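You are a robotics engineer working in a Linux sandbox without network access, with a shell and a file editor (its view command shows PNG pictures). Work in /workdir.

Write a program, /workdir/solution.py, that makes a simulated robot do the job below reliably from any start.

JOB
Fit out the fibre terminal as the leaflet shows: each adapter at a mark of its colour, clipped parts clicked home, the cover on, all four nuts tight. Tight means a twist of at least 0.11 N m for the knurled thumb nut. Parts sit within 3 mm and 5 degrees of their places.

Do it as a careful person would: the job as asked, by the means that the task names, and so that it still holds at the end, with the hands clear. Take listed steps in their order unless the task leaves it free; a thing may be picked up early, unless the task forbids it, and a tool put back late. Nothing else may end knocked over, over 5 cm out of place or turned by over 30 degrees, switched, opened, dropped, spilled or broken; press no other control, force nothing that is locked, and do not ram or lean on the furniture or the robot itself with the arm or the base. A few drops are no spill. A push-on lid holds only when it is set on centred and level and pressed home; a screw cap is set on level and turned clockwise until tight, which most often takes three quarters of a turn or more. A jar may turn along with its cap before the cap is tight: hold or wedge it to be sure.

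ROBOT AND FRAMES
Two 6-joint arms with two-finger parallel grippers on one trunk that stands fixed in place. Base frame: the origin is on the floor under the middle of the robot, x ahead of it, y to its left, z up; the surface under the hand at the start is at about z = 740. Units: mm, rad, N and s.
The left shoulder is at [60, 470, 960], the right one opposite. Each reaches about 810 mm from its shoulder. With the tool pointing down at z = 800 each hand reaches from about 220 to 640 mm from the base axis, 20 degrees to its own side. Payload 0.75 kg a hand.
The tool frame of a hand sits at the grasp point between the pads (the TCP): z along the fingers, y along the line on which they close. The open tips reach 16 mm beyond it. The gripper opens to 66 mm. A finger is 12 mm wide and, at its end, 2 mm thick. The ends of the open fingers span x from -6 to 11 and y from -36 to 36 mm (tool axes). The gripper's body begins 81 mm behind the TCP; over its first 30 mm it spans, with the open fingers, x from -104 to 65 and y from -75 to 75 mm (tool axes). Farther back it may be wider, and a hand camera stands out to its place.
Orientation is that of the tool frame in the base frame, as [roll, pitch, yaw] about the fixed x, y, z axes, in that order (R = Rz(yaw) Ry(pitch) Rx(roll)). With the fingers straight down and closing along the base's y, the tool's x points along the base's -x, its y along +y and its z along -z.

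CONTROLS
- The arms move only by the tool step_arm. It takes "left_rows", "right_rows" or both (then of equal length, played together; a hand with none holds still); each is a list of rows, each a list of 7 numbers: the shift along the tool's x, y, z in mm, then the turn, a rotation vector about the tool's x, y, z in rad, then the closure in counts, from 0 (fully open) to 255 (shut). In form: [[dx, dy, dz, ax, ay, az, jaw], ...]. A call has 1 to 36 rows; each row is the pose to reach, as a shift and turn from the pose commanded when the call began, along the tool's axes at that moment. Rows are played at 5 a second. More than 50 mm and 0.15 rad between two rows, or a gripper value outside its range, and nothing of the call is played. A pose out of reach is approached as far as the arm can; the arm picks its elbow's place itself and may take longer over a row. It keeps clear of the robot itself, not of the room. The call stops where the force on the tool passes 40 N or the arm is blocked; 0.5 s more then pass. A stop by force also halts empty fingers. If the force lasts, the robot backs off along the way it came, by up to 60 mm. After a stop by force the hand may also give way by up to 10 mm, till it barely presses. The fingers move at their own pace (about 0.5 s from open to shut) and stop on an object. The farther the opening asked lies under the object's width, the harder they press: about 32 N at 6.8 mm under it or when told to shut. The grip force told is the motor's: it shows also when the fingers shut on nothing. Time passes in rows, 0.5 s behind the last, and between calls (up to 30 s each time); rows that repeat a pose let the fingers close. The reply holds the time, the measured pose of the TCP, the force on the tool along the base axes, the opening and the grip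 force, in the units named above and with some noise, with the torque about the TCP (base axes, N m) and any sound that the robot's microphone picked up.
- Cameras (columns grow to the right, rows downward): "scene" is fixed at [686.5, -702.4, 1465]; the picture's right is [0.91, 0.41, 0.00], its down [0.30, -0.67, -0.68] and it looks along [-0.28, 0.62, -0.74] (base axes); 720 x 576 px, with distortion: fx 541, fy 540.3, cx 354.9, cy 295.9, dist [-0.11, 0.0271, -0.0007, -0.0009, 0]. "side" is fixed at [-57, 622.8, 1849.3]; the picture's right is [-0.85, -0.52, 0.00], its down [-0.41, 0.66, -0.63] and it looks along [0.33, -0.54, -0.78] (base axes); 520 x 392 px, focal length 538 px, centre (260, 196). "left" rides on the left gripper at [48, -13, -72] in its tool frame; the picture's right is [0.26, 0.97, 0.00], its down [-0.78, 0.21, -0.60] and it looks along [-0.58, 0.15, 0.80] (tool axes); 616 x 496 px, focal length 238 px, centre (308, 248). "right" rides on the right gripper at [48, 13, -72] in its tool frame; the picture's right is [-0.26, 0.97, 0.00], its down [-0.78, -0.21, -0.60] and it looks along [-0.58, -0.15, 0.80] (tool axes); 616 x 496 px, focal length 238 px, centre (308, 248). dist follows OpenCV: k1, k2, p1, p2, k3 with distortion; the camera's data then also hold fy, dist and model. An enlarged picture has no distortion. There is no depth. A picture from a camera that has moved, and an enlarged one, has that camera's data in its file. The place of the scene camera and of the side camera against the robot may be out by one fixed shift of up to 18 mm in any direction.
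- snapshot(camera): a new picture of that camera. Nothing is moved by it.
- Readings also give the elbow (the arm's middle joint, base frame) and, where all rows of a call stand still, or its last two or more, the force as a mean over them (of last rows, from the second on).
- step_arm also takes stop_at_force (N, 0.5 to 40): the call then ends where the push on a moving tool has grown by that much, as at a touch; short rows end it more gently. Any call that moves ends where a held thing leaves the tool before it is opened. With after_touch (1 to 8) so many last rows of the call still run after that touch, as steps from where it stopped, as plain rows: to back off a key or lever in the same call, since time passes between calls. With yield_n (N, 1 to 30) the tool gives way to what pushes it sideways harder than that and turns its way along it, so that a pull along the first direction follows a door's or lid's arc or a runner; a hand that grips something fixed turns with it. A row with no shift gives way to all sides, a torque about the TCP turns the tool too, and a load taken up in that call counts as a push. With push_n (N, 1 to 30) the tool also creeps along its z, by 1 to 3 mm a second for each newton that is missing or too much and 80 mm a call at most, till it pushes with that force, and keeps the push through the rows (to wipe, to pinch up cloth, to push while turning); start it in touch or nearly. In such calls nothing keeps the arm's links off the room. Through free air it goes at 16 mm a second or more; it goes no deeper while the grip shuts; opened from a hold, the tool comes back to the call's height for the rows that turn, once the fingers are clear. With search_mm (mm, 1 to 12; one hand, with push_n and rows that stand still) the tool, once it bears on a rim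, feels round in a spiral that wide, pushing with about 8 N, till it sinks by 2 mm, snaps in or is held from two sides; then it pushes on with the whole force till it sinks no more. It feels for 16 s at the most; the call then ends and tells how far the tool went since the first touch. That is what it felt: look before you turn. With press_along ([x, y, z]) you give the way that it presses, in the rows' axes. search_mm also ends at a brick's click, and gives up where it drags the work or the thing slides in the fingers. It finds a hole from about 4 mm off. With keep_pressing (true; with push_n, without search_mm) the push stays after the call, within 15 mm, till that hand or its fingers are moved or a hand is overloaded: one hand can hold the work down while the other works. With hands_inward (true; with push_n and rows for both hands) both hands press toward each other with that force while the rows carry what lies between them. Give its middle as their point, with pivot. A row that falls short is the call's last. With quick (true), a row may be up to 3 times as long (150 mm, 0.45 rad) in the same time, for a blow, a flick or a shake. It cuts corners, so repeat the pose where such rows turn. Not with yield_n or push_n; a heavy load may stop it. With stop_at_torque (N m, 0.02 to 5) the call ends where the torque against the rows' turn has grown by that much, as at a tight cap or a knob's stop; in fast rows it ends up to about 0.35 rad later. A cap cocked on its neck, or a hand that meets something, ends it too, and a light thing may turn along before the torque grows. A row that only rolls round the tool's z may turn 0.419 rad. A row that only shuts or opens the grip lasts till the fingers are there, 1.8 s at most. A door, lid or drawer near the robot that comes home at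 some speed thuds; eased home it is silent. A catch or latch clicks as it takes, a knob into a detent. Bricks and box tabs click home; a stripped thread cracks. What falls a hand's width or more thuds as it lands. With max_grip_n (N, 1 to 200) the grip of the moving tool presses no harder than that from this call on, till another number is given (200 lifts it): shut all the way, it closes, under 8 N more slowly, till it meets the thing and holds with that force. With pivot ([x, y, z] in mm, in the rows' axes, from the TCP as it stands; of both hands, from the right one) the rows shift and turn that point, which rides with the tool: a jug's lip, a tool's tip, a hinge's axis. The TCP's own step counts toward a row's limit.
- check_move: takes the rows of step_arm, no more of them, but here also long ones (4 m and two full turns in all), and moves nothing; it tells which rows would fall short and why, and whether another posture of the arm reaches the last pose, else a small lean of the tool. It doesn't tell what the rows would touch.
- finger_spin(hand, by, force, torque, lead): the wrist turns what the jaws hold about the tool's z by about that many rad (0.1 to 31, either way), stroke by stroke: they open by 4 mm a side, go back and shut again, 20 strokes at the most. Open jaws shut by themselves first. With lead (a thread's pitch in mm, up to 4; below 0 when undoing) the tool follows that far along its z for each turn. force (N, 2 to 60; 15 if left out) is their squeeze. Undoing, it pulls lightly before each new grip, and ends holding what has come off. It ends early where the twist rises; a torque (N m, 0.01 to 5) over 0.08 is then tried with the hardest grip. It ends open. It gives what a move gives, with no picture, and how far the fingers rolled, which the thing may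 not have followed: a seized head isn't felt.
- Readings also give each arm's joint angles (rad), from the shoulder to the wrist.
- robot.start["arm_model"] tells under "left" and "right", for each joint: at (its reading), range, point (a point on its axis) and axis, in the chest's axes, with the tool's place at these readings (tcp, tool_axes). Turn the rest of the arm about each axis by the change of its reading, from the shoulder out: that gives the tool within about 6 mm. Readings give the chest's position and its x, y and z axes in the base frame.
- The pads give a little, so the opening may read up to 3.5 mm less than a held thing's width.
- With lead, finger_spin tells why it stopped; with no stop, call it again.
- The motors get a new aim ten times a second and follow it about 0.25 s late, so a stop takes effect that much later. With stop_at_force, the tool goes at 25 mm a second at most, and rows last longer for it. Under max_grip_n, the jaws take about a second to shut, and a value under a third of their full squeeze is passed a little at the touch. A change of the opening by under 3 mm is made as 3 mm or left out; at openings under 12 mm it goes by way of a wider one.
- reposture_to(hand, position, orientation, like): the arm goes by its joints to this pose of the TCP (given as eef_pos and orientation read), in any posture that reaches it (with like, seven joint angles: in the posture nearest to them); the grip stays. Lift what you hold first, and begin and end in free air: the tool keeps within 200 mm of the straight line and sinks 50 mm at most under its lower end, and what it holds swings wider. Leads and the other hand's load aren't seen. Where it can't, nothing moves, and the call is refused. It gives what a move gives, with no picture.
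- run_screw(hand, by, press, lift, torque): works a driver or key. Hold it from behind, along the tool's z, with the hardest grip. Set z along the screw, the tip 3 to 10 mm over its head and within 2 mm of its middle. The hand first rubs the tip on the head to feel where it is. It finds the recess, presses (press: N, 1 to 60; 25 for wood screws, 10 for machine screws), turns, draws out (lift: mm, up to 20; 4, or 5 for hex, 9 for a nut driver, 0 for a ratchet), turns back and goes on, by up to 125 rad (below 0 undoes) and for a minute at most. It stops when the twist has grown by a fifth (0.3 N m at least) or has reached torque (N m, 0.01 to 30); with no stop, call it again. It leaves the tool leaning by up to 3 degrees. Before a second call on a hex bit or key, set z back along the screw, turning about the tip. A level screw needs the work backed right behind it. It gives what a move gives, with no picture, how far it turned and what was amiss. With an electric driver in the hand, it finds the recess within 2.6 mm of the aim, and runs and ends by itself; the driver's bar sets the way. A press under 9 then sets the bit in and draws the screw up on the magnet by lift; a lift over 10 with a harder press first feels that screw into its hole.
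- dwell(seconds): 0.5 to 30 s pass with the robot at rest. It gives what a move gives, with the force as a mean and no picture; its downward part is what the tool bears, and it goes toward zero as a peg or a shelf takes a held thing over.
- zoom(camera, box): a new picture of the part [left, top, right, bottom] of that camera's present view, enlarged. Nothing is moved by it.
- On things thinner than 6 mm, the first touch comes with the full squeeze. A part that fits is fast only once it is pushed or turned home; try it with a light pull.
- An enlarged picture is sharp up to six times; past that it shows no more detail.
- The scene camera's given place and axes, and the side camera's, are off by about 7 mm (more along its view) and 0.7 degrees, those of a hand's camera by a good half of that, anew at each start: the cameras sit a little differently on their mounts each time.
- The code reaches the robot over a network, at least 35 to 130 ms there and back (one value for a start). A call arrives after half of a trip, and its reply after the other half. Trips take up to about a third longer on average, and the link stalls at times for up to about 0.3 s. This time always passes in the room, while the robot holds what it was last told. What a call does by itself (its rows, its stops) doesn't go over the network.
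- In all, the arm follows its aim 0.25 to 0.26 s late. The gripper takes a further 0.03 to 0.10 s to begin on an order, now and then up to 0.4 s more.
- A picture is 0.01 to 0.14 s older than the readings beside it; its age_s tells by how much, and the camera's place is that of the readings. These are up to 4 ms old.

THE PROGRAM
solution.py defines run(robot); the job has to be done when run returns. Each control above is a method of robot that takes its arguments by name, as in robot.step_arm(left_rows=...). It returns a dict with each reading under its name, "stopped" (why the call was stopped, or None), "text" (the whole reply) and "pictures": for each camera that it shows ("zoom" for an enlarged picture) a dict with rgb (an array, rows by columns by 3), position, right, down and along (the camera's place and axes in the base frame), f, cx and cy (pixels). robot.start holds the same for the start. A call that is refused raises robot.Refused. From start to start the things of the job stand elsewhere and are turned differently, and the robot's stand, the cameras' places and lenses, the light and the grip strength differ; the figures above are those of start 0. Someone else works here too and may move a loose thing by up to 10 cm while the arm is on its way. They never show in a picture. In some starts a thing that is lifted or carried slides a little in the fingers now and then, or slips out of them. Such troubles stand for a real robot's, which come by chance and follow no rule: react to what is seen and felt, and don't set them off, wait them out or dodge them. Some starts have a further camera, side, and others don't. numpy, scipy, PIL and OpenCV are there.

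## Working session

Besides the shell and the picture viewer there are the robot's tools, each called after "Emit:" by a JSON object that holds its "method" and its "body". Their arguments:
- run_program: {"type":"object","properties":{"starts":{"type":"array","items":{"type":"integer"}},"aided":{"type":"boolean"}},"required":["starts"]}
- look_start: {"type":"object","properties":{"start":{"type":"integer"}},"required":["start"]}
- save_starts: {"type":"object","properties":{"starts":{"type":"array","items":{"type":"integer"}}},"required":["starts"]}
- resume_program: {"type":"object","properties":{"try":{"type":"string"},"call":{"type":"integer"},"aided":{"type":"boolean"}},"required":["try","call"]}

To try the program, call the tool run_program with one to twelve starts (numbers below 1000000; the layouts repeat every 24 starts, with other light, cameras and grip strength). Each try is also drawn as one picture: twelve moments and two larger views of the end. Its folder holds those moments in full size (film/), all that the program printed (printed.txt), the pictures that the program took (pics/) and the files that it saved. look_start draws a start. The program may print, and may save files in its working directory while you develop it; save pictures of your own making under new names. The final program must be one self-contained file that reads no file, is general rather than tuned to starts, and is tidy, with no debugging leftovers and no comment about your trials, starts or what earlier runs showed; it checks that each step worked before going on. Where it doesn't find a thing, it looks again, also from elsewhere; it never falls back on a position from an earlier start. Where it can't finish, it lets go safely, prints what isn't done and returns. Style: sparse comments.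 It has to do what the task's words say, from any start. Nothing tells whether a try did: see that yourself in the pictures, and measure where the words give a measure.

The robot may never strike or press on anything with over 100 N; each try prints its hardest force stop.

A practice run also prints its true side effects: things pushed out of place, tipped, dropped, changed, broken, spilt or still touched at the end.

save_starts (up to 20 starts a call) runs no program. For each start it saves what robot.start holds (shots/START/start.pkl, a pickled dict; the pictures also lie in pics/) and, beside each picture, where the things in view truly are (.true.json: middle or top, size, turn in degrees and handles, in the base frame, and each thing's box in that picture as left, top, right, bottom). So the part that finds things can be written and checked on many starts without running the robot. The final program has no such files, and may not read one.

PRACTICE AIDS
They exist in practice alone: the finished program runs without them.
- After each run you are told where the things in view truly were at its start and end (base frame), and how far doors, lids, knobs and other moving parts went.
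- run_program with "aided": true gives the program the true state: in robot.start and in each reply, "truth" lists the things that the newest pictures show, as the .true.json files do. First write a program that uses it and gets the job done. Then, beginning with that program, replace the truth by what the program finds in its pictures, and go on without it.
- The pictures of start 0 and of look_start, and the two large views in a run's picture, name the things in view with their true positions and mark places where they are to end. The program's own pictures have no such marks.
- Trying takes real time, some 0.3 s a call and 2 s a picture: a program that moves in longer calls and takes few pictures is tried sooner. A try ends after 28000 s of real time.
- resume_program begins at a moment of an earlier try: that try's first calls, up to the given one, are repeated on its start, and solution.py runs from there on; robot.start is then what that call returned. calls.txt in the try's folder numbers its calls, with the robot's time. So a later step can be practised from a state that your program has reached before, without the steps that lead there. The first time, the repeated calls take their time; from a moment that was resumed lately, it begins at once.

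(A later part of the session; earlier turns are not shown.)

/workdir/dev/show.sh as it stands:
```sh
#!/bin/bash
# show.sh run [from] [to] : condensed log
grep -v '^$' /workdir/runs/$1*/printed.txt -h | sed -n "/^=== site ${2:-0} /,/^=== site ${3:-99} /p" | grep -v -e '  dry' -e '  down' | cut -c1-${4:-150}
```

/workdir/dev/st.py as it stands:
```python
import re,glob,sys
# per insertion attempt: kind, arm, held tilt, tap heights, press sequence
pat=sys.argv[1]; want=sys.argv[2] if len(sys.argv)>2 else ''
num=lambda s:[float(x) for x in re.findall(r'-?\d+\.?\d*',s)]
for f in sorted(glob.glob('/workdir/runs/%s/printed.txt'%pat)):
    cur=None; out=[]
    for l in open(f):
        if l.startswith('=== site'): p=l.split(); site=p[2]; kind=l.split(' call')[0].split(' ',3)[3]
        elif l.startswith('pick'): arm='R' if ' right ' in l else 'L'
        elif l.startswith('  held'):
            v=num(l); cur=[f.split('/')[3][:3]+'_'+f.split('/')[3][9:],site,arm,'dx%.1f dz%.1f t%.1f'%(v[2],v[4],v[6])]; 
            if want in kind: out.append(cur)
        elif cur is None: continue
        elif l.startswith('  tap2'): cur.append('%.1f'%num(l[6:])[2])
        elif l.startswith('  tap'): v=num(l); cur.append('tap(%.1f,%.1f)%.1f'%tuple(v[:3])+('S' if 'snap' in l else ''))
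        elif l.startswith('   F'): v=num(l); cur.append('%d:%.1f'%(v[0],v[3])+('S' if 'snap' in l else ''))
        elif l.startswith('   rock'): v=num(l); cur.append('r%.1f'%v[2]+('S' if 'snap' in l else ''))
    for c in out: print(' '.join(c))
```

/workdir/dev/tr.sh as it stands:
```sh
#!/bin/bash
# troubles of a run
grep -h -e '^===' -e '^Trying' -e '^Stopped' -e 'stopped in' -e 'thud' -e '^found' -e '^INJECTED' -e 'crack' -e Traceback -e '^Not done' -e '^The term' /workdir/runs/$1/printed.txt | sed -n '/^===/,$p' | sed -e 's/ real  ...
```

Emit:
{"method": "run_program", "body": {"starts": [13,14,15,16,5,6]}}

```text
start 13: the program ran to its end; ended at 1161 s after 589 calls; force stops 0; side effects: none; picture: runs/035_start13/film.png
truly, at the start (base frame, mm): terminal shell middle [410.0, -20.0, 764.0], turned -90.0 degrees; cable clamp middle [570.0, 225.0, 744.0], turned -5.0 degrees; splice deck middle [417.0, 167.0, 745.0], turned -89.0 degrees; clear terminal cover middle [456.0, -275.0, 757.0], turned -4.0 degrees; blue adapter middle [348.0, 184.0, 745.0], turned -70.0 degrees; blue adapter middle [281.0, -85.0, 745.0], turned -30.0 degrees; green adapter middle [305.0, 117.0, 745.0], turned -60.0 degrees; green adapter middle [251.0, -247.0, 745.0], turned -79.0 degrees; blue adapter middle [241.0, -152.0, 745.0], turned -78.0 degrees; green adapter middle [252.0, -2.0, 745.0], turned -78.0 degrees; cable grommet middle [230.0, -59.0, 746.0], turned -44.0 degrees; cable grommet middle [369.0, -169.0, 746.0], turned 143.0 degrees; fibre spool middle [380.0, 275.0, 748.0], turned -95.0 degrees; fibre spool middle [362.0, 349.0, 748.0], turned 14.0 degrees; splitter module middle [251.0, 276.0, 746.0], turned 21.0 degrees; knurled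 thumb nut middle [595.0, 30.0, 747.0], turned 34.0 degrees
truly, at the end (base frame, mm): terminal shell middle [287.0, 118.0, 769.0], turned -136.0 degrees; cable clamp middle [570.0, 225.0, 744.0], turned -5.0 degrees; splice deck middle [419.0, 163.0, 745.0], turned -89.0 degrees; clear terminal cover middle [456.0, -275.0, 757.0], turned -4.0 degrees; blue adapter middle [274.0, 193.0, 761.0], turned -135.0 degrees; blue adapter middle [295.0, 214.0, 762.0], turned 44.0 degrees; green adapter middle [253.0, 173.0, 760.0], turned -135.0 degrees; green adapter middle [192.0, 112.0, 757.0], turned 45.0 degrees; blue adapter middle [212.0, 132.0, 758.0], turned 44.0 degrees; green adapter middle [233.0, 153.0, 759.0], turned 44.0 degrees; cable grommet middle [340.0, 142.0, 760.0], turned 42.0 degrees; cable grommet middle [369.0, -169.0, 746.0], turned 143.0 degrees; fibre spool middle [331.0, 174.0, 760.0], turned -23.0 degrees; fibre spool middle [299.0, 143.0, 758.0], turned -107.0 degrees; splitter module middle [235.0, 106.0, 754.0], turned -135.0 degrees; knurled thumb nut middle [595.0, 30.0, 747.0], turned 34.0 degrees
 -0.01 -0.03 -0.15]
Trying again: the fallen grommet cannot be taken
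  at call 558
  differently [ 2.61  2.31 -9.48  0.11 -0.18 -0.01]
  differently [-0.69 -0.56 10.52 -0.11  0.16  0.02]
   dry [-0.7  -0.18 -0.31  0.03  0.18 -0.13]
  down [-0.23 -0.53 10.22]
  down [ 0.36 -1.29 10.15]
Trying again: the fingers did not get round the grommet
  at call 569
   dry [ 0.55 -0.97 -0.22  0.08  0.43  0.15]
   dry [-0.29  0.09  0.22  0.04  0.16  0.03]
  down [ 1.47 -0.98  9.41]
  down [ 1.88 -1.69  9.14]
Trying again: the fingers did not get round the grommet
  at call 577
   dry [-0.15 -1.04  0.72  0.26  0.2  -0.22]
   dry [ 0.59  1.83  1.04 -0.29  0.38  0.23]
   dry [ 0.32  0.74  1.43 -0.36  0.37  0.  ]
  down [ 1.23 -0.41 11.54]
  down [ 1.44 -0.96 11.68]
Trying again: the fingers did not get round the grommet
  at call 587
Stopped: the fingers did not get round the grommet
Not done: grommet, grommet, clamp, nut, nut, deck, holder, holder, cover, nut, nut
END real 1243.42 cpu 124.99 rss 292

start 14: the program ran to its end; ended at 2435 s after 1327 calls; force stops 0; side effects: none; picture: runs/035_start14/film.png
truly, at the start (base frame, mm): terminal shell middle [376.0, -145.0, 764.0], turned -87.0 degrees; cable clamp middle [419.0, 194.0, 744.0], turned -145.0 degrees; splice deck middle [419.0, 64.0, 745.0], turned 44.0 degrees; clear terminal cover middle [441.0, -375.0, 757.0], turned 1.0 degrees; blue adapter middle [327.0, 69.0, 745.0], turned 121.0 degrees; blue adapter middle [270.0, -152.0, 745.0], turned -95.0 degrees; green adapter middle [321.0, 15.0, 745.0], turned -46.0 degrees; green adapter middle [237.0, -313.0, 745.0], turned 19.0 degrees; blue adapter middle [261.0, -239.0, 745.0], turned 60.0 degrees; green adapter middle [244.0, -86.0, 745.0], turned 103.0 degrees; cable grommet middle [538.0, -259.0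, 746.0], turned -141.0 degrees; cable grommet middle [242.0, -439.0, 746.0], turned -104.0 degrees; fibre spool middle [497.0, 227.0, 748.0], turned 115.0 degrees; fibre spool middle [340.0, 207.0, 748.0], turned 0.0 degrees; splitter module middle [513.0, 80.0, 746.0], turned -63.0 degrees; knurled thumb nut middle [484.0, -65.0, 747.0], turned 78.0 degrees
truly, at the end (base frame, mm): terminal shell middle [365.0, -149.0, 764.0], turned -86.0 degrees; cable clamp middle [399.0, -89.0, 756.0], turned -86.0 degrees; splice deck middle [388.0, -192.0, 761.0], turned 94.0 degrees; clear terminal cover middle [366.0, -149.0, 779.0], turned 94.0 degrees; blue adapter middle [305.0, -197.0, 757.0], turned -86.0 degrees; blue adapter middle [297.0, -81.0, 757.0], turned -86.0 degrees; green adapter middle [301.0, -139.0, 757.0], turned -85.0 degrees; green adapter middle [303.0, -168.0, 757.0], turned 95.0 degrees; blue adapter middle [298.0, -110.0, 757.0], turned 94.0 degrees; green adapter middle [307.0, -226.0, 757.0], turned 95.0 degrees; cable grommet middle [426.0, -73.0, 754.0], turned -88.0 degrees; cable grommet middle [428.0, -102.0, 754.0], turned -87.0 degrees; fibre spool middle [353.0, -124.0, 753.0], turned 118.0 degrees; fibre spool middle [350.0, -80.0, 753.0], turned 11.0 degrees; splitter module middle [340.0, -197.0, 752.0], turned 94.0 degrees; knurled thumb nut middle [401.0, -115.0, 767.0], turned -58.0 degrees
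  1.08] in tool [ 1.61 -1.37 22.08]
spin 34.28 [ 0.82 -0.74 -1.05] F [ 1.2 -0.3 12.1] twist 0.17 16.60
  nut 0.91 [ 0.2  -0.18  0.74] in tool [ 2.8  -0.06 22.48]
spin 37.28 [ 3.75  1.07 -0.78] F [4.5 1.4 6.5] twist 0.15 16.60
  nut 0.92 [-3.05 -0.52  1.14] in tool [-0.25  1.08 22.26]
   dry [-0.24  0.95 -0.51 -0.22  0.19  0.01]
   wind 37.48 -0.06 16.60 [ 0.26 -0.17 -0.12] [-2.3 -3.  16.9]
   wind 37.67 -0.04 16.60 [ 0.59 -0.1  -0.11] [-5.1 -6.2 19.6]
   wind 37.87 -0.01 16.60 [ 0.69 -0.35 -0.18] [-3.1 -3.1 18.4]
   wind 38.06 0.02 16.60 [ 0.64 -0.26 -0.28] [-2.5 -2.5 16.1]
   wind 38.25 0.24 16.60 [ 1.   -0.42 -0.36] [-3.9 -3.8 16.1]
   wind 38.45 0.23 16.60 [ 0.85 -0.54 -0.26] [-2.9 -3.  16.1]
   wind 38.65 0.26 16.90 [ 0.98 -0.67 -0.51] [-1.5 -3.7 16. ]
   wind 38.85 0.26 17.60 [ 1.15 -0.61 -1.22] [-1.6 -2.7 14.6]
  shell 0.49 1390 [ 0.77  2.42  0.49 -0.53 -0.17 -1.89]
  seat 0.96 [ 0.   -0.55  0.97  0.35  0.12 -0.09]
The terminal is fitted out.
END real 2571.12 cpu 151.77 rss 303

start 15: the program ran to its end; ended at 2661 s after 1359 calls; force stops 0; side effects: none; picture: runs/035_start15/film.png
truly, at the start (base frame, mm): terminal shell middle [451.0, -48.0, 764.0], turned -89.0 degrees; cable clamp middle [351.0, 162.0, 744.0], turned 99.0 degrees; splice deck middle [432.0, 160.0, 745.0], turned -73.0 degrees; clear terminal cover middle [398.0, -315.0, 757.0], turned 0.0 degrees; blue adapter middle [319.0, 235.0, 745.0], turned 26.0 degrees; blue adapter middle [291.0, 8.0, 745.0], turned 165.0 degrees; green adapter middle [306.0, 66.0, 745.0], turned 72.0 degrees; green adapter middle [374.0, -209.0, 745.0], turned -6.0 degrees; blue adapter middle [328.0, -69.0, 745.0], turned 3.0 degrees; green adapter middle [342.0, 6.0, 745.0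], turned 90.0 degrees; cable grommet middle [612.0, -215.0, 746.0], turned -104.0 degrees; cable grommet middle [309.0, -151.0, 746.0], turned 87.0 degrees; fibre spool middle [626.0, 64.0, 748.0], turned 153.0 degrees; fibre spool middle [432.0, 279.0, 748.0], turned 106.0 degrees; splitter module middle [691.0, 170.0, 746.0], turned -25.0 degrees; knurled thumb nut middle [557.0, 11.0, 747.0], turned -118.0 degrees
truly, at the end (base frame, mm): terminal shell middle [405.0, -113.0, 764.0], turned -36.0 degrees; cable clamp middle [381.0, -49.0, 756.0], turned 144.0 degrees; splice deck middle [452.0, -124.0, 761.0], turned -36.0 degrees; clear terminal cover middle [405.0, -113.0, 779.0], turned -36.0 degrees; blue adapter middle [403.0, -190.0, 757.0], turned -36.0 degrees; blue adapter middle [309.0, -122.0, 757.0], turned -36.0 degrees; green adapter middle [379.0, -173.0, 757.0], turned -36.0 degrees; green adapter middle [356.0, -156.0, 757.0], turned -37.0 degrees; blue adapter middle [333.0, -138.0, 757.0], turned 144.0 degrees; green adapter middle [426.0, -208.0, 757.0], turned -36.0 degrees; cable grommet middle [411.0, -35.0, 754.0], turned 144.0 degrees; cable grommet middle [387.0, -17.0, 754.0], turned 143.0 degrees; fibre spool middle [343.0, -80.0, 753.0], turned 147.0 degrees; fibre spool middle [378.0, -106.0, 753.0], turned 96.0 degrees; splitter module middle [425.0, -164.0, 752.0], turned 144.0 degrees; knurled thumb nut middle [403.0, -64.0, 767.0], turned 149.0 degrees
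  25.67]
   dry [ 0.41  0.51 -1.64  0.11  0.32  0.03]
spin 37.28 [ 1.74  1.02 -0.72] F [-6.  -5.5  7.5] twist 0.11 16.80
  nut 0.96 [-1.34 -1.66  0.88] in tool [ 1.28  0.3  24.13]
   dry [ 0.66  1.33 -2.47  0.18  0.03  0.09]
   dry [-0.2   0.42  0.95 -0.15 -0.05 -0.04]
   wind 37.47 0.01 16.80 [ 0.22 -0.13 -0.21] [-8.4 -6.2 14.9]
   wind 37.67 -0.00 16.80 [ 0.53 -0.16 -0.22] [-4.1 -4.6 13.6]
   wind 37.87 0.07 16.80 [ 0.68 -0.26  0.01] [-8.  -5.4 14. ]
   wind 38.06 -0.02 16.80 [ 0.49 -0.1  -0.03] [-4.6 -4.7 14.5]
   wind 38.26 0.08 16.80 [ 0.67 -0.28 -0.41] [-7.4 -6.8 14.7]
   wind 38.46 0.11 16.80 [ 0.89 -0.49 -0.1 ] [-5.4 -5.7 14.2]
   wind 38.66 0.24 16.80 [ 0.82 -0.51 -0.28] [-5.4 -5.4 13.7]
   wind 38.85 0.33 17.20 [ 0.7  -0.49 -0.33] [-5.  -4.4 14.3]
   wind 39.06 0.25 17.90 [ 1.29 -0.71 -1.41] [-2.  -3.3 12.1]
  shell 0.56 950 [-0.04  1.19 -0.14 -0.28  0.09 -1.29]
  seat 0.95 [-0.12  0.05  1.13  0.23  0.49  0.04]
The terminal is fitted out.
END real 2740.34 cpu 148.81 rss 288

start 16: the program ran to its end; ended at 2326 s after 1219 calls; force stops 0; side effects: none; picture: runs/035_start16/film.png
truly, at the start (base frame, mm): terminal shell middle [419.0, -100.0, 764.0], turned -91.0 degrees; cable clamp middle [329.0, 245.0, 744.0], turned -92.0 degrees; splice deck middle [396.0, 135.0, 745.0], turned -80.0 degrees; clear terminal cover middle [415.0, -334.0, 757.0], turned 4.0 degrees; blue adapter middle [318.0, 84.0, 745.0], turned -106.0 degrees; blue adapter middle [267.0, -113.0, 745.0], turned 62.0 degrees; green adapter middle [248.0, 105.0, 745.0], turned -53.0 degrees; green adapter middle [317.0, -80.0, 745.0], turned -164.0 degrees; blue adapter middle [253.0, -199.0, 745.0], turned -27.0 degrees; green adapter middle [310.0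, 0.0, 745.0], turned -124.0 degrees; cable grommet middle [251.0, -322.0, 746.0], turned 104.0 degrees; cable grommet middle [315.0, -206.0, 746.0], turned 180.0 degrees; fibre spool middle [512.0, 269.0, 748.0], turned 172.0 degrees; fibre spool middle [269.0, 208.0, 748.0], turned -86.0 degrees; splitter module middle [222.0, 220.0, 746.0], turned 84.0 degrees; knurled thumb nut middle [490.0, 102.0, 747.0], turned -60.0 degrees
truly, at the end (base frame, mm): terminal shell middle [380.0, -135.0, 764.0], turned -66.0 degrees; cable clamp middle [391.0, -67.0, 756.0], turned -66.0 degrees; splice deck middle [416.0, -166.0, 761.0], turned 114.0 degrees; clear terminal cover middle [381.0, -134.0, 779.0], turned 114.0 degrees; blue adapter middle [341.0, -200.0, 757.0], turned 114.0 degrees; blue adapter middle [293.0, -95.0, 757.0], turned 115.0 degrees; green adapter middle [352.0, -227.0, 757.0], turned 114.0 degrees; green adapter middle [328.0, -174.0, 757.0], turned 114.0 degrees; blue adapter middle [304.0, -121.0, 757.0], turned 115.0 degrees; green adapter middle [317.0, -148.0, 757.0], turned -65.0 degrees; cable grommet middle [411.0, -42.0, 754.0], turned 113.0 degrees; cable grommet middle [423.0, -69.0, 754.0], turned 113.0 degrees; fibre spool middle [360.0, -115.0, 753.0], turned -124.0 degrees; fibre spool middle [342.0, -75.0, 753.0], turned -65.0 degrees; splitter module middle [373.0, -189.0, 752.0], turned -66.0 degrees; knurled thumb nut middle [334.0, -34.0, 788.0], turned 113.0 degrees
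4 -0.    0.08 -0.03]
   wind 37.47 -0.03 17.80 [ 0.31  0.02 -0.35] [-3.2 -3.4 14.5]
   wind 37.68 -0.04 17.80 [ 0.35 -0.07 -0.39] [-1.5 -1.1 14.1]
   wind 37.88 -0.06 17.80 [ 0.55  0.27 -0.48] [-1.5 -3.3 14.2]
   wind 38.07 -0.05 17.80 [ 0.82  0.16 -0.39] [-4.6 -2.9 13.6]
   wind 38.27 -0.04 17.80 [ 1.07  0.16 -0.4 ] [-2.8 -2.8 12.4]
   wind 38.47 -0.01 17.80 [ 0.9  -0.04 -0.61] [-2.5 -2.3 11.7]
   wind 38.67 0.04 17.80 [ 1.36 -0.11 -0.63] [-0.4 -1.1 11.4]
   wind 38.87 0.13 17.80 [ 1.3  -0.18 -0.68] [-1.1 -1.3 14.5]
   wind 39.06 0.20 17.80 [ 1.4  -0.32 -0.92] [ 2.3  0.1 15.5]
   wind 39.26 0.08 17.20 [ 1.56 -0.25 -1.95] [ 4.6  1.4 14.2]
   wind 39.45 0.24 16.60 [ 1.35 -0.48 -2.6 ] [ 1.7  0.5 14.7]
   wind 39.65 0.25 16.80 [ 1.46 -0.75 -2.99] [ 7.1  2.2 11.8]
   wind 39.85 0.29 16.80 [ 1.37 -1.01 -3.11] [5.9 2.5 9.4]
  shell 0.58 762 [ 0.28  0.35  0.11 -0.1  -0.12 -0.88]
  seat 0.95 [ 0.27 -0.49  0.54  0.63  0.36  0.03]
The terminal is fitted out.
END real 2502.61 cpu 149.61 rss 300

start 5: the program ran to its end; ended at 2192 s after 1137 calls; force stops 0; side effects: none; picture: runs/035_start5/film.png
truly, at the start (base frame, mm): terminal shell middle [410.0, -120.0, 764.0], turned -90.0 degrees; cable clamp middle [582.0, 135.0, 744.0], turned -89.0 degrees; splice deck middle [371.0, 122.0, 745.0], turned -154.0 degrees; clear terminal cover middle [400.0, -346.0, 757.0], turned -1.0 degrees; blue adapter middle [253.0, 67.0, 745.0], turned 2.0 degrees; blue adapter middle [231.0, -161.0, 745.0], turned -107.0 degrees; green adapter middle [266.0, -29.0, 745.0], turned -130.0 degrees; green adapter middle [239.0, -264.0, 745.0], turned 94.0 degrees; blue adapter middle [254.0, -213.0, 745.0], turned -84.0 degrees; green adapter middle [303.0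, -151.0, 745.0], turned 123.0 degrees; cable grommet middle [270.0, -100.0, 746.0], turned 37.0 degrees; cable grommet middle [313.0, -206.0, 746.0], turned -105.0 degrees; fibre spool middle [279.0, 243.0, 748.0], turned -73.0 degrees; fibre spool middle [480.0, 210.0, 748.0], turned 53.0 degrees; splitter module middle [364.0, 41.0, 746.0], turned 177.0 degrees; knurled thumb nut middle [528.0, 42.0, 747.0], turned -124.0 degrees
truly, at the end (base frame, mm): terminal shell middle [406.0, -156.0, 764.0], turned -66.0 degrees; cable clamp middle [417.0, -88.0, 756.0], turned -66.0 degrees; splice deck middle [288.0, -19.0, 745.0], turned -132.0 degrees; clear terminal cover middle [400.0, -346.0, 757.0], turned -1.0 degrees; blue adapter middle [318.0, -116.0, 758.0], turned 114.0 degrees; blue adapter middle [366.0, -222.0, 757.0], turned 114.0 degrees; green adapter middle [342.0, -169.0, 757.0], turned -66.0 degrees; green adapter middle [378.0, -248.0, 757.0], turned -66.0 degrees; blue adapter middle [330.0, -142.0, 757.0], turned 115.0 degrees; green adapter middle [354.0, -195.0, 757.0], turned -65.0 degrees; cable grommet middle [437.0, -63.0, 754.0], turned 113.0 degrees; cable grommet middle [449.0, -90.0, 754.0], turned -67.0 degrees; fibre spool middle [386.0, -136.0, 753.0], turned -23.0 degrees; fibre spool middle [368.0, -96.0, 753.0], turned 70.0 degrees; splitter module middle [398.0, -210.0, 752.0], turned -66.0 degrees; knurled thumb nut middle [528.0, 42.0, 747.0], turned -124.0 degrees
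35 -0.13] z 0.00 change [ 2.97 -2.2   1.21]
  opening 2.60 10.45
Trying again: the deck is not where it should be
  at call 1127
  tumbled deck 0.00 [ 433.64 -257.02  719.97] [0.93 0.37 0.05] True
  tumbled deck 0.00 [ 366.41 -204.14  706.92] [ 0.28 -0.22 -0.93] True
  tumbled deck 0.53 [ 334.75 -188.54  758.68] [ 0.04 -0.01 -1.  ] True
  tumbled deck 0.89 [ 439.96 -252.68  744.98] [0.48 0.88 0.06] True
found deck 0.89 [ 439.96 -252.68  744.98] [0.48 0.88 0.06]
Trying again: the fallen deck cannot be taken
  at call 1133
Trying again: the fallen deck cannot be taken
  at call 1136
Trying again: the fallen deck cannot be taken
  at call 1136
Trying again: the fallen deck cannot be taken
  at call 1136
Trying again: the fallen deck cannot be taken
  at call 1136
Trying again: the fallen deck cannot be taken
  at call 1136
Trying again: the fallen deck cannot be taken
  at call 1136
Stopped: the fallen deck cannot be taken
Not done: deck, holder, holder, cover, nut, nut
END real 2225.54

start 6: the program ran to its end; ended at 2978 s after 1318 calls; force stops 0; side effects: tb grommet1 on the floor; picture: runs/035_start6/film.png
truly, at the start (base frame, mm): terminal shell middle [437.0, -79.0, 764.0], turned -92.0 degrees; cable clamp middle [576.0, 167.0, 744.0], turned -110.0 degrees; splice deck middle [338.0, 246.0, 745.0], turned -58.0 degrees; clear terminal cover middle [464.0, -336.0, 757.0], turned 179.0 degrees; blue adapter middle [367.0, 95.0, 745.0], turned -155.0 degrees; blue adapter middle [297.0, -86.0, 745.0], turned -116.0 degrees; green adapter middle [330.0, 152.0, 745.0], turned 109.0 degrees; green adapter middle [308.0, -201.0, 745.0], turned -66.0 degrees; blue adapter middle [379.0, -231.0, 745.0], turned 158.0 degrees; green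 adapter middle [316.0, 51.0, 745.0], turned 157.0 degrees; cable grommet middle [330.0, -22.0, 746.0], turned -138.0 degrees; cable grommet middle [282.0, -263.0, 746.0], turned 42.0 degrees; fibre spool middle [592.0, 290.0, 748.0], turned -56.0 degrees; fibre spool middle [430.0, 110.0, 748.0], turned 51.0 degrees; splitter module middle [432.0, 241.0, 746.0], turned 44.0 degrees; knurled thumb nut middle [561.0, 3.0, 747.0], turned 4.0 degrees
truly, at the end (base frame, mm): terminal shell middle [451.0, -142.0, 764.0], turned -35.0 degrees; cable clamp middle [576.0, 167.0, 744.0], turned -110.0 degrees; splice deck middle [338.0, 246.0, 745.0], turned -58.0 degrees; clear terminal cover middle [464.0, -336.0, 757.0], turned 179.0 degrees; blue adapter middle [450.0, -218.0, 757.0], turned -35.0 degrees; blue adapter middle [379.0, -168.0, 758.0], turned -35.0 degrees; green adapter middle [474.0, -235.0, 757.0], turned 145.0 degrees; green adapter middle [403.0, -185.0, 757.0], turned -35.0 degrees; blue adapter middle [355.0, -152.0, 757.0], turned 145.0 degrees; green adapter middle [426.0, -202.0, 757.0], turned -35.0 degrees; cable grommet middle [292.0, -177.0, 748.0], turned -162.0 degrees; cable grommet middle [126.0, -762.0, 6.0], turned 158.0 degrees; fibre spool middle [424.0, -135.0, 753.0], turned -160.0 degrees; fibre spool middle [388.0, -109.0, 753.0], turned -109.0 degrees; splitter module middle [472.0, -192.0, 752.0], turned 145.0 degrees; knurled thumb nut middle [561.0, 3.0, 747.0], turned 4.0 degrees
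88.37 734.87] [-0.99  0.05 -0.09] True
  tumbled grommet 0.63 [416.11 -42.36 753.37] [0.09 0.59 0.8 ] True
  tumbled grommet 0.61 [ 552.45 -184.17  771.7 ] [0.01 0.9  0.44] True
  tumbled grommet 0.00 [ 564.76 -168.86  727.32] [-0.18  0.88  0.43] True
  tumbled grommet 0.55 [ 420.8  -189.4   758.98] [-0.75  0.66  0.09] True
  second look grommet 0.45 0.33 [ 542.29 -216.38  750.45]
  second look grommet 0.65 0.40 [ 523.57 -449.66  750.45]
  second look grommet 0.52 0.63 [ 653.41 -452.32  747.5 ]
  second look grommet 0.52 0.50 [202.67 172.97 750.45]
  second look grommet 0.52 0.52 [496.4  327.94 750.45]
  second look grommet 0.66 0.65 [500.66 328.08 745.45]
  second look grommet 0.57 0.47 [630.78 450.41 750.45]
found grommet 0.73 [ 397.17 -172.78  755.05] [-0.7   0.71 -0.14]
Trying again: the grommet is not where it should be
  at call 1316
Stopped: the grommet is not where it should be
Not done: grommet, grommet, clamp, nut, nut, deck, holder, holder, cover, nut, nut
END real 3183.09
```

View /workdir/runs/035_start13/film.png

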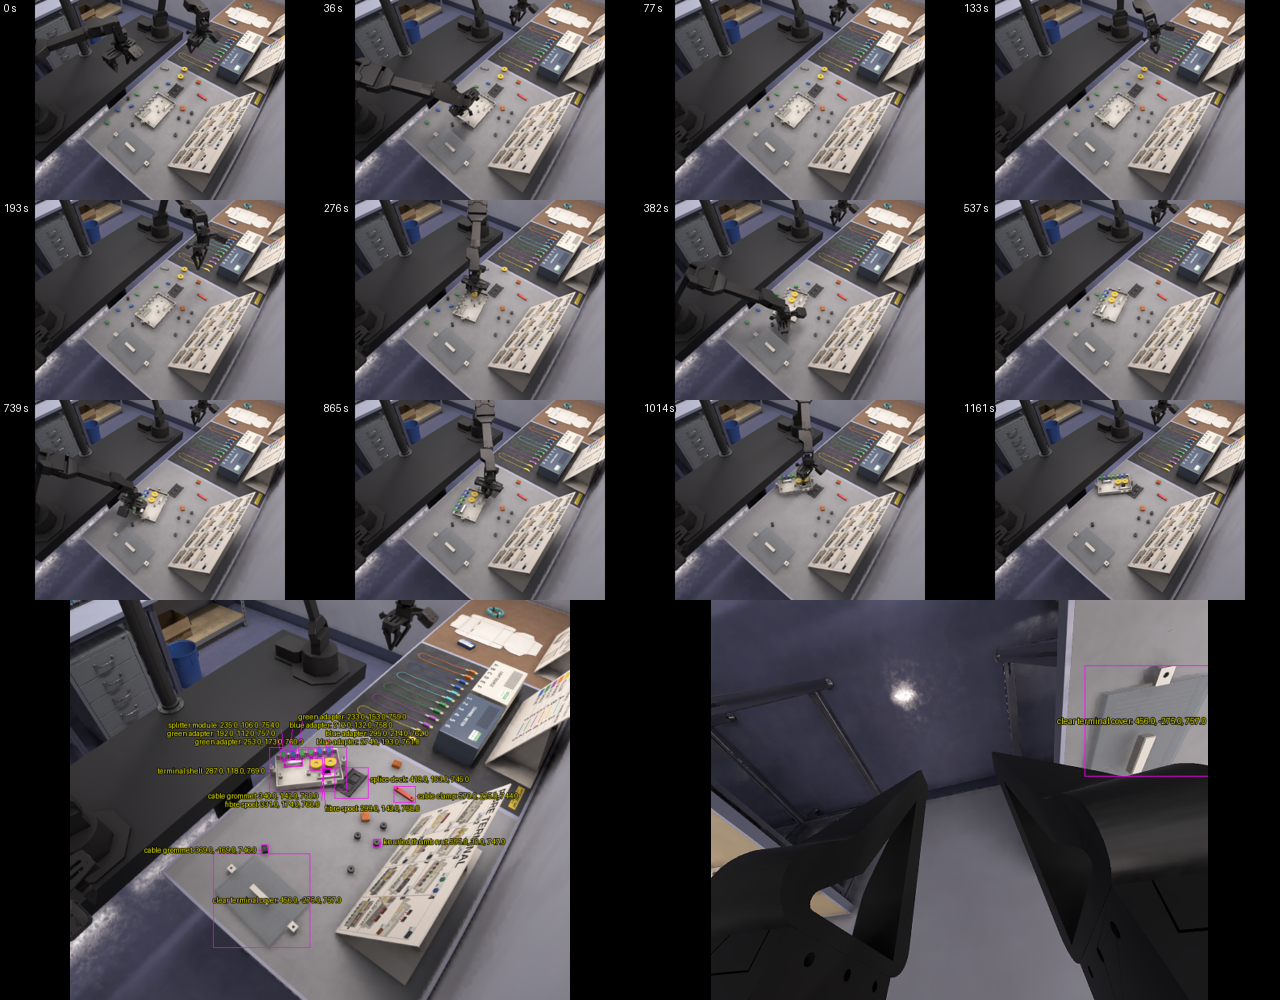

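```bash
cd /workdir; for s in 13 14 15 16 5 6; do echo "##### $s"; dev/tr.sh 035_start$s 600; done
```

```text
##### 13
; #0 spool c90 t237; #1 spool c114 t280; #2 splitter c149 t338; #3 blue adapter c185 t412; #4 blue adapter c206 t448; #5 green adapter c228 t492; #6 green adapter c251 t530; #7 blue adapter c285 t599; #8 green adapter c329 t681; 
#9 grommet c361 t740 | ! the grommet does not click, so it is upside down | [477 step_arm] l the arm was blocked (hand on something outside) | ! the arm was stopped on its way | [479 step_arm] l the arm was blocked (hand on something outside) | ! the arm was stopped on its way | found grommet 0.83 [371.75 108.96 766.3 ] [ 0.05 -0.01  1.  ] | ! the grommet is not where it should be | found grommet 0.87 [331.65 156.64 761.72] [-0.07  0.01  1.  ] | 4 ! the fingers did not get round the grommet | ! the fallen grommet cannot be taken | 3 ! the fingers did not get round the grommet | Stopped: the fi

##### 14
; #0 spool c92 t240; #1 spool c130 t314; 
#2 splitter c165 t384 | ! the splitter does not click, so it is upside down | 2 ! the arm was stopped on its way | found green adapter 0.95 [ 235.09 -312.47  743.84] [ 0.11 -0.12  0.99]
#3 blue adapter c298 t651; #4 blue adapter c323 t696; #5 green adapter c346 t732; #6 green adapter c371 t774; #7 blue adapter c394 t813; #8 green adapter c429 t894; 
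#9 grommet c472 t972 | 2 ! the grommet does not click, so it is upside down
#10 grommet c652 t1287; #11 clamp c722 t1411; #12 nut c758 t1485; #13 nut c863 t1640; #14 deck c972 t1807; #15 holder c1009 t1889; #16 holder c1043 t1964; #17 cover c1075 t2034; #18 nut c1098 t2074; 
#19 nut c1213 t2252 | The terminal is fitted out.

##### 15
; #0 spool c112 t296; #1 spool c146 t368; 
#2 splitter c193 t459 | ! the splitter does not click, so it is upside down
#3 blue adapter c328 t732; #4 blue adapter c368 t799; #5 green adapter c407 t887; #6 green adapter c432 t930; #7 blue adapter c470 t1014; #8 green adapter c507 t1091; #9 grommet c544 t1177; 
#10 grommet c597 t1282 | ! the grommet does not click, so it is upside down
#11 clamp c729 t1532; #12 nut c764 t1606; #13 nut c879 t1799; #14 deck c986 t1981; #15 holder c1021 t2056; #16 holder c1060 t2139; #17 cover c1099 t2225; #18 nut c1121 t2258; 
#19 nut c1239 t2455 | The terminal is fitted out.

##### 16
; #0 spool c141 t348; #1 spool c178 t423; #2 splitter c214 t496; #3 blue adapter c266 t599; 
#4 blue adapter c289 t640 | ! the blue adapter is not where it should be | found blue adapter 0.85 [ 263.09 -108.8   745.  ] [-0.  0.  1.]
#5 green adapter c317 t694; #6 green adapter c335 t725; #7 blue adapter c358 t768; #8 green adapter c394 t848; #9 grommet c430 t923; 
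#10 grommet c483 t1013 | ! the grommet does not click, so it is upside down
#11 clamp c607 t1253; #12 nut c648 t1335; #13 nut c756 t1502; #14 deck c871 t1683; #15 holder c904 t1755; #16 holder c944 t1845; #17 cover c979 t1921; #18 nut c1002 t1960; 
#19 nut c1100 t2127 | The terminal is fitted out.

##### 5
; #0 spool c127 t309; 
#1 spool c172 t390 | INJECTED drop spool row 8 of 18 [337.3, -36.2, 834.8] in shell [-127.46  -19.07   96.36] | ! the arm was stopped on its way | found spool 0.87 [305.46  -6.21 748.43] [-0. -0.  1.]
#2 splitter c235 t510 | ! the splitter does not click, so it is upside down | ! the fingers did not get round the splitter
#3 blue adapter c370 t791 | INJECTED drop blue adapter row 13 of 28 [296.4, 0.2, 813.9] in shell [-178.17  -43.27   74.15] | ! the arm was stopped on its way | found blue adapter 0.88 [272.89  30.68 745.  ] [ 0. -0.  1.]
#4 blue adapter c416 t869; #5 green adapter c449 t936; #6 green adapter c469 t971; #7 blue adapter c514 t1050; 
#8 green adapter c548 t1113 | INJECTED drop green adapter row 9 of 14 [359.4, -245.9, 809.7] in shell [ 73.55 -77.45  69.6 ] | ! the arm was stopped on its way | found green adapter 0.80 [ 305.8  -238.73  745.  ] [0. 0. 1.]
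#9 grommet c598 t1208; 
#10 grommet c646 t1288 | ! the grommet does not click, so it is upside down
#11 clamp c759 t1498; #12 nut c812 t1595; 
#13 nut c921 t1767 | INJECTED drop nut row 11 of 16 [439.3, -123.4, 814.7] in shell [-7.15 44.37 75.91] | ! the arm was stopped on its way | found nut 0.95 [ 431.79 -184.83  748.8 ] [-0.4   0.67  0.63]
#14 deck c1067 t2014 | INJECTED drop deck row 16 of 18 [285.7, -21.6, 763.5] in shell [-162.8   -51.28   24.88] | ! the arm was stopped on its way | found deck 0.85 [ 561.43 -252.35  781.09] [ 0.35 -0.57 -0.74] | ! the deck is not where it should be | found deck 0.95 [ 471.95 -201.04  758.08] [-0.82 -0.28 -0.5 ] | ! the deck is not where it should be | found deck 0.85 [ 465.73 -200.13  778.7 ] [-0.89  0.12 -0.44] | ! the deck is not where it should be | found deck 0.88 [ 411.99 -258.21  763.23] [0.5  0.85 0.15] | ! the deck is not where it should be | found deck 0.89 [ 439.96 -252.68  744.98] 

##### 6
; #0 spool c86 t236; #1 spool c131 t322; 
#2 splitter c171 t408 | ! the splitter has shifted in the fingers | ! the splitter does not click, so it is upside down | INJECTED drop splitter row 11 of 24 [386.3, 132.3, 787.1] in shell [-198.2   191.51   49.33] | ! the arm was stopped on its way | found green adapter 0.83 [321.41  53.64 745.  ] [-0. -0.  1.] | found splitter 0.88 [396.76 111.88 746.  ] [-0.  1.  0.] | ! the splitter is not where it should be | found splitter 0.82 [438.8   76.88 746.  ] [-0.  1.  0.] | 2 ! the splitter does not click, so it is upside down | INJECTED drop splitter row 17 of 19 [395.8, 9.2, 766.7] in shell [-
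#3 blue adapter c496 t1079; #4 blue adapter c520 t1122; #5 green adapter c566 t1193; 
#6 green adapter c587 t1228 | INJECTED drop green adapter row 18 of 34 [387.9, -33.0, 808.3] in shell [-108.81   54.86   69.24] | ! the arm was stopped on its way | found green adapter 0.82 [378.98 -14.92 745.  ] [-0.  0.  1.]
#7 blue adapter c638 t1319; #8 green adapter c674 t1395; 
#9 grommet c707 t1467 | ! the grommet does not click, so it is upside down | [780 step_arm] ['heard: thud'] | [781 step_arm] ['heard: thud'] | INJECTED drop grommet row 7 of 13 [295.9, -225.9, 818.1] in shell [ -79.59 -162.3    78.55] | ! the arm was stopped on its way | found grommet 0.70 [ 397.9  -165.6   776.87] [-0.17  0.98  0.04] | ! the grommet is not where it should be | found grommet 0.83 [ 410.37 -177.37  745.27] [0.09 0.98 0.17] | ! the grommet is not where it should be | found grommet 0.76 [409.31 -42.61 779.8 ] [-0.94  0.34  0.  ] | ! the fallen grommet cannot be taken | ! the grom
```

```bash
cd /workdir; dev/show.sh 035_start13 9 10 170 | head -120 | cut -c1-140
```

```text
=== site 9 grommet call 361 t 740.60 real 783.24 cpu 75.53 rss 292
carry grommet 1 30.00 [296. 128.]
pick grommet left miss [ 0.45 -0.74 -0.57] z -0.39 change [1.09 0.   3.12]
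  opening 20.10 20.90
  let go 35.10 35.00 [-0.44 -0.44  1.1   1.1   1.1 ]
pick grommet left miss [ 0.2 -0.1  0.4] z 0.18 change [-1.72 -1.11  0.  ]
  opening 9.90 10.90
  shell 0.85 1155 [-1.79 -0.   -1.15  0.16 -0.88  0.15]
  held 0.82 0.85 [ 0.61  0.22 -0.09  0.57 -0.28 -0.78] [ 0.15  0.2  -0.93  0.6   1.96 -1.4 ]
  tap [ 3.15 -1.84 15.32] entry 14.90 [-7.4  8.2  7.4] []
  tap2 [ 3.15 -1.84 15.32]
  shell 0.86 1118 [-0.04 -0.19  0.02 -0.01 -0.08  0.02]
  held 0.81 0.84 [-0.08  0.08 -0.2   0.59  0.38  0.02] [-0.4   0.03 -0.73  0.09  1.87 -0.21]
  tap [-0.74 -0.57 15.31] entry 14.90 [-7.5  7.4  8.4] []
  tap2 [-0.62 -0.64 15.24]
  shell 0.85 1155 [-0.9  -0.19 -0.02 -0.07  0.14 -0.01]
  held 0.82 0.83 [-0.1   0.03 -0.21  0.29  0.2  -0.39] [-0.41 -0.08 -1.04  0.42  0.03 -0.68]
  tap [ 0.72  0.06 14.91] entry 14.90 [ 2.6 -3.6  9.9] []
  tap2 [ 1.15 -0.17 14.88]
  shell 0.86 1185 [ 1.07  0.59  0.33  0.05 -0.17 -0.01]
  held 0.83 0.84 [-0.09 -0.01 -0.26 -0.03  0.09 -0.31] [-0.37 -0.12 -1.05 -0.07 -0.07 -0.52]
  tap [-1.01  1.24 14.56] entry 14.90 [-4.3  5.4  9.8] []
  tap2 [-0.74  1.1  14.54]
  shell 0.86 1183 [ 0.18 -0.25 -0.25  0.02 -0.03 -0.01]
  held 0.83 0.82 [-0.12 -0.06 -0.31 -0.08  0.29 -0.08] [-0.37 -0.17 -0.92  0.02  0.09 -0.07]
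  tap [-0.33  0.32 14.75] entry 14.90 [-2.2  2.3  7.8] []
  tap2 [-0.05  0.18 14.57]
   F 4 [ 0.07  0.11 14.59] [ 3.3 -3.  11.5] []
   rock [-0.57  0.07 14.47] [ 2.6 -3.  12.9] []
   wriggle 0 0 1 -0.09
   wriggle 0 0 -1 0.02
   wriggle 0 1 1 -0.07
   wriggle 0 1 -1 -0.12
   wriggle 1 0 1 -0.09
   wriggle 1 0 -1 0.05
   wriggle 1 1 1 -0.14
   wriggle 1 1 -1 0.20
  shell 0.85 1169 [-0.04 -0.13 -0.02 -0.06  0.02 -0.13]
  held 0.81 0.81 [-0.1   0.01 -0.04 -0.06  0.1  -0.06] [-0.23 -0.04 -0.34  0.07  0.12 -0.04]
  tap [ 2.36  0.24 14.59] entry 14.90 [0.2 1.8 7.6] []
  tap2 [ 2.84 -0.04 14.47]
  shell 0.86 1193 [0.23 0.16 0.13 0.05 0.01 0.  ]
  held 0.81 0.83 [-0.06 -0.03 -0.07  0.11  0.13  0.12] [-0.17 -0.02 -0.22 -0.37  0.93  0.2 ]
  tap [ 1.21 -1.22 11.41] entry 14.90 [-3.2  3.   3.5] []
   F 4 [ 0.96 -0.96  6.34] [-4.8  4.9  5.5] []
   F 4 [ 0.87 -1.11  3.2 ] [-4.4  3.5  7.2] []
   F 4 [ 1.01 -1.22  0.34] [-3.7  3.9  7.9] []
   F 4 [ 1.11 -1.18 -1.14] [-5.1  4.3 10.2] []
   F 4 [ 1.19 -1.16 -1.39] [-1.3  0.5 10.4] []
   F 8 [ 1.32 -1.3  -1.53] [-0.5 -0.1 15.2] []
   F 12 [ 1.41 -1.25 -1.58] [-2.   2.4 19.3] []
   F 16 [ 1.52 -1.39 -1.68] [ 3.3 -3.4 22. ] []
   F 20 [ 1.54 -1.55 -1.75] [ 0.3 -1.1 27.1] []
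   F 24 [ 1.52 -1.7  -1.9 ] [-1.5  1.6 29.2] []
Trying again: the grommet does not click, so it is upside down
  at call 476
  [477 step_arm] ['stopped in row 32 (left hand): the arm was blocked (hand on something outside); the commanded pose is now the measured on
Trying again: the arm was stopped on its way
  at call 477
  [479 step_arm] ['stopped in row 7 (left hand): the arm was blocked (hand on something outside); the commanded pose is now the measured one
Trying again: the arm was stopped on its way
  at call 479
  let go 26.00 26.10 [45.76 50.55 57.6  62.47 68.37]
  second look grommet 0.87 0.71 [375.34 108.83 747.5 ]
  second look grommet 0.53 0.51 [360.15 180.22 750.45]
  tumbled grommet 0.79 [371.8  109.36 769.51] [ 0.2  -0.02  0.98] True
  tumbled grommet 0.83 [371.75 108.96 766.3 ] [ 0.05 -0.01  1.  ] True
found grommet 0.83 [371.75 108.96 766.3 ] [ 0.05 -0.01  1.  ]
pick grommet left miss [0.12 0.18 0.4 ] z 0.00 change [-1.15 -0.54  1.14]
  opening 9.90 10.90
  let go 20.90 15.80 [-10.88  -4.75   1.3    7.45   7.43]
Trying again: the grommet is not where it should be
  at call 503
  second look grommet 0.73 0.75 [333.3  158.57 747.5 ]
  tumbled grommet 0.30 [286.35  43.75 799.46] [-0.18 -0.22  0.96] True
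  tumbled grommet 0.48 [320.07  85.31 807.68] [ 0.42  0.21 -0.88] True
  tumbled grommet 0.45 [309.67  72.92 807.07] [-0.89 -0.2  -0.41] True
  tumbled grommet 0.87 [331.65 156.64 761.72] [-0.07  0.01  1.  ] True
found grommet 0.87 [331.65 156.64 761.72] [-0.07  0.01  1.  ]
Trying again: the fingers did not get round the grommet
  at call 518
Trying again: the fingers did not get round the grommet
  at call 528
Trying again: the fingers did not get round the grommet
  at call 540
Trying again: the fingers did not get round the grommet
  at call 548
  differently [-4.43 -1.95  1.78  0.02  0.13 -0.04]
  differently [ 4.37  0.12 -1.28 -0.02 -0.19  0.01]
  differently [ 1.87  0.23 -8.64  0.03  0.04  0.15]
  differently [-3.37 -0.9   8.17 -0.01 -0.03 -0.15]
Trying again: the fallen grommet cannot be taken
  at call 558
  differently [ 2.61  2.31 -9.48  0.11 -0.18 -0.01]
  differently [-0.69 -0.56 10.52 -0.11  0.16  0.02]
Trying again: the fingers did not get round the grommet
  at call 569
Trying again: the fingers did not get round the grommet
  at call 577
Trying again: the fingers did not get round the grommet
  at call 587
Stopped: the fingers did not get round the grommet
Not done: grommet, grommet, clamp, nut, nut, deck, holder, holder, cover, nut, nut
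END real 1243.42 cpu 124.99 rss 292
```

```bash
cd /workdir; python3 dev/st.py '03[25]*' grommet | cut -c1-190; grep -c snap runs/035_start13/printed.txt; grep -n "^47[0-9]\|^46[0-9]" runs/035_start13/calls.txt | cut -c1-150
```

```text
032_10 9 R dx0.1 dz-0.5 t-0.5 tap(-1.2,-0.3)14.7 14.4
032_10 9 R dx0.2 dz-0.3 t-0.1 tap(-0.2,0.2)10.2 4:3.3 4:0.6 4:0.4 8:0.3 12:-0.8S
032_10 10 R dx-0.1 dz-0.3 t0.4 tap(-0.7,-0.1)13.4 13.0 4:7.8 4:2.3 4:0.8 4:0.8 8:0.6 12:-0.5S
032_2 9 R dx0.4 dz-0.2 t-0.5 tap(0.1,-2.2)15.2 15.1
032_2 9 R dx0.1 dz-0.1 t-0.2 tap(0.5,-1.8)15.0 14.9
032_2 9 R dx0.1 dz-0.2 t-0.1 tap(0.7,-1.4)14.6 14.6
032_2 9 R dx0.1 dz-0.1 t-0.0 tap(0.1,-2.7)14.4 14.3
032_2 9 R dx0.0 dz-0.1 t0.5 tap(-1.0,-1.8)14.4 14.4
032_2 9 R dx-0.0 dz-0.0 t0.2 tap(0.7,-0.0)10.9 4:5.1 4:0.2 4:-0.9 4:-1.1 8:-1.2 12:-1.2 16:-1.3 20:-1.4 24:-1.4
032_2 9 L dx1.1 dz-0.3 t0.1 tap(1.4,-0.4)13.0 12.6
032_2 9 L dx-0.1 dz-0.2 t0.0 tap(1.0,0.9)15.0 14.9
032_2 9 L dx-0.0 dz-0.1 t-0.1 tap(2.0,-0.1)13.2 12.9
032_2 9 L dx-0.0 dz-0.0 t0.0 tap(-0.1,-0.6)12.6 8.0 4:2.4 4:0.3 4:0.2 8:0.0 12:-1.0S
032_2 10 R dx-0.2 dz-0.0 t-0.4 tap(-0.0,-0.6)13.3 12.7 4:5.3 4:0.9 4:0.7 8:-0.3S
032_3 9 R dx0.2 dz-0.5 t-0.4 tap(-0.3,0.0)12.8 8.7 4:2.1 4:1.0 4:1.0 8:0.7 12:-0.3S
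032_3 10 R dx0.4 dz-0.2 t-0.3 tap(0.0,-0.1)10.8 4:6.0 4:2.5 4:0.8 4:0.6 8:0.4 12:-0.5S
035_13 9 L dx0.6 dz-0.1 t-0.3 tap(3.1,-1.8)15.3 15.3
035_13 9 L dx-0.1 dz-0.2 t0.4 tap(-0.7,-0.6)15.3 15.2
035_13 9 L dx-0.1 dz-0.2 t0.2 tap(0.7,0.1)14.9 14.9
035_13 9 L dx-0.1 dz-0.3 t0.1 tap(-1.0,1.2)14.6 14.5
035_13 9 L dx-0.1 dz-0.3 t0.3 tap(-0.3,0.3)14.8 14.6 4:14.6 r14.5
035_13 9 L dx-0.1 dz-0.0 t0.1 tap(2.4,0.2)14.6 14.5
035_13 9 L dx-0.1 dz-0.1 t0.1 tap(1.2,-1.2)11.4 4:6.3 4:3.2 4:0.3 4:-1.1 4:-1.4 8:-1.5 12:-1.6 16:-1.7 20:-1.8 24:-1.9
035_14 9 R dx0.0 dz-0.3 t-1.1 tap(-1.1,0.0)15.7 15.7
035_14 9 R dx0.3 dz-0.3 t-1.0 tap(-0.2,-0.5)15.6 14.4
035_14 9 R dx0.1 dz-0.1 t-0.6 tap(0.1,-0.0)14.7 10.0 4:4.1 4:0.4 4:0.1 8:-0.1 12:-0.4 16:-0.6 20:-0.7 24:-1.0
035_14 9 R dx0.7 dz-0.2 t-0.6 tap(-0.8,-0.5)15.7 15.6
035_14 9 R dx0.4 dz-0.3 t-1.1 tap(0.5,-0.1)13.0 9.7 4:2.2 4:0.5 4:0.4 8:0.3 12:0.0 16:-0.1 20:0.0 24:-0.2
035_14 9 R dx-0.2 dz-0.5 t-0.6 tap(0.2,-1.2)14.6 13.6
035_14 9 R dx0.2 dz-0.3 t-0.2 tap(-1.0,-0.7)14.4 14.1
035_14 9 R dx0.1 dz-0.2 t0.1 tap(-0.1,-0.4)11.2 4:6.2 4:3.3 4:1.1 4:0.8 8:0.6 12:-0.4S
035_14 10 R dx0.9 dz-0.4 t-0.8 tap(-0.6,-0.5)14.4 14.1
035_14 10 R dx0.2 dz-0.3 t-0.3 tap(-1.6,-1.2)15.4 14.9
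035_14 10 R dx0.1 dz-0.2 t0.1 tap(0.2,-0.3)12.7 10.1 4:3.3 4:1.1 4:0.8 8:0.5 12:-0.3S
035_15 9 R dx0.1 dz-0.2 t-0.3 tap(0.3,-0.2)13.5 13.3 4:7.0 4:1.7 4:1.3 8:1.2 12:0.2S
035_15 10 R dx0.0 dz-0.2 t-0.6 tap(0.5,-3.3)15.5 15.5
035_15 10 R dx0.1 dz-0.1 t-0.7 tap(-0.8,-1.8)15.7 15.8
035_15 10 R dx0.1 dz-0.1 t-1.0 tap(0.7,-0.3)13.6 10.3 4:6.0 4:1.9 4:0.1 4:0.1 8:0.0 12:-0.1 16:-0.0 20:-0.2 24:-0.4
035_15 10 R dx0.7 dz-0.2 t-0.2 tap(0.2,-3.2)15.5 15.6
035_15 10 R dx-0.0 dz-0.1 t-0.0 tap(0.4,0.4)11.0 4:6.9 4:3.5 4:1.1 4:1.0 8:0.9 12:-0.1S
035_16 9 R dx0.2 dz-0.3 t-0.0 tap(-0.9,-1.2)13.9 13.7
035_16 9 R dx0.1 dz-0.2 t0.1 tap(-0.3,-1.8)15.1 15.0
035_16 9 R dx0.0 dz-0.1 t0.2 tap(-0.3,-0.4)13.2 12.7 4:7.0 4:3.0 4:1.1 4:0.8 8:0.6 12:-0.3S
035_16 10 R dx0.1 dz-0.1 t-0.2 tap(0.6,-0.2)13.8 9.7 4:4.7 4:0.6 4:-0.8 4:-0.8 8:-0.9 12:-1.1 16:-1.1 20:-1.2 24:-1.2
035_16 10 R dx-0.7 dz-0.3 t0.2 tap(-1.9,-1.3)15.3 15.3
035_16 10 R dx-0.1 dz-0.2 t-0.2 tap(0.0,-1.4)14.8 14.7
035_16 10 R dx-0.0 dz-0.1 t-0.1 tap(0.6,0.3)10.7 4:6.5 4:2.6 4:0.6 4:0.6 8:0.4 12:-0.6S
035_5 9 R dx0.7 dz-0.3 t0.2 tap(-1.3,-2.3)14.7 14.7
035_5 9 R dx0.1 dz-0.2 t0.2 tap(-0.3,0.4)12.0 4:8.0 4:3.8 4:0.4 4:0.3 8:-0.0 12:-0.9S
035_5 10 R dx0.9 dz-0.1 t-0.4 tap(0.4,0.8)7.8 4:2.1 4:-0.3 4:-0.4 8:-0.5 12:-0.6 16:-0.7 20:-0.8 24:-0.9
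035_5 10 R dx0.4 dz-0.5 t0.2 tap(-0.7,-3.8)15.5 15.4
035_5 10 R dx0.1 dz-0.3 t0.1 tap(0.2,0.9)13.1 11.3 4:7.8 4:4.9 4:2.2 4:0.9 4:0.9 8:0.7 12:0.6 r-0.5S
035_6 9 R dx0.4 dz-0.3 t-0.6 tap(1.2,-2.4)14.8 14.8
035_6 9 R dx0.1 dz-0.2 t0.2 tap(1.5,-0.1)14.6 14.6
035_6 9 R dx0.0 dz-0.1 t-0.1 tap(0.0,0.1)13.3 11.5 4:8.0 4:5.3 4:2.1 4:-0.9 4:-1.1 8:-1.3 12:-1.2 16:-1.2 20:-1.2 24:-1.3
18
460:460 897.4 s step_arm
461:461 897.4 s snapshot
462:462 897.8 s zoom
463:463 900.2 s step_arm
464:464 902.2 s step_arm
465:465 903.8 s step_arm
466:466 904.8 s step_arm
467:467 905.8 s step_arm
468:468 906.8 s step_arm
469:469 907.8 s step_arm
470:470 908.7 s step_arm
471:471 909.7 s step_arm
472:472 910.7 s step_arm
473:473 911.7 s step_arm
474:474 912.7 s step_arm
475:475 913.7 s step_arm
476:476 916.5 s step_arm
477:477 923.5 s step_arm
478:478 924.4 s reposture_to
479:479 926.2 s step_arm
```

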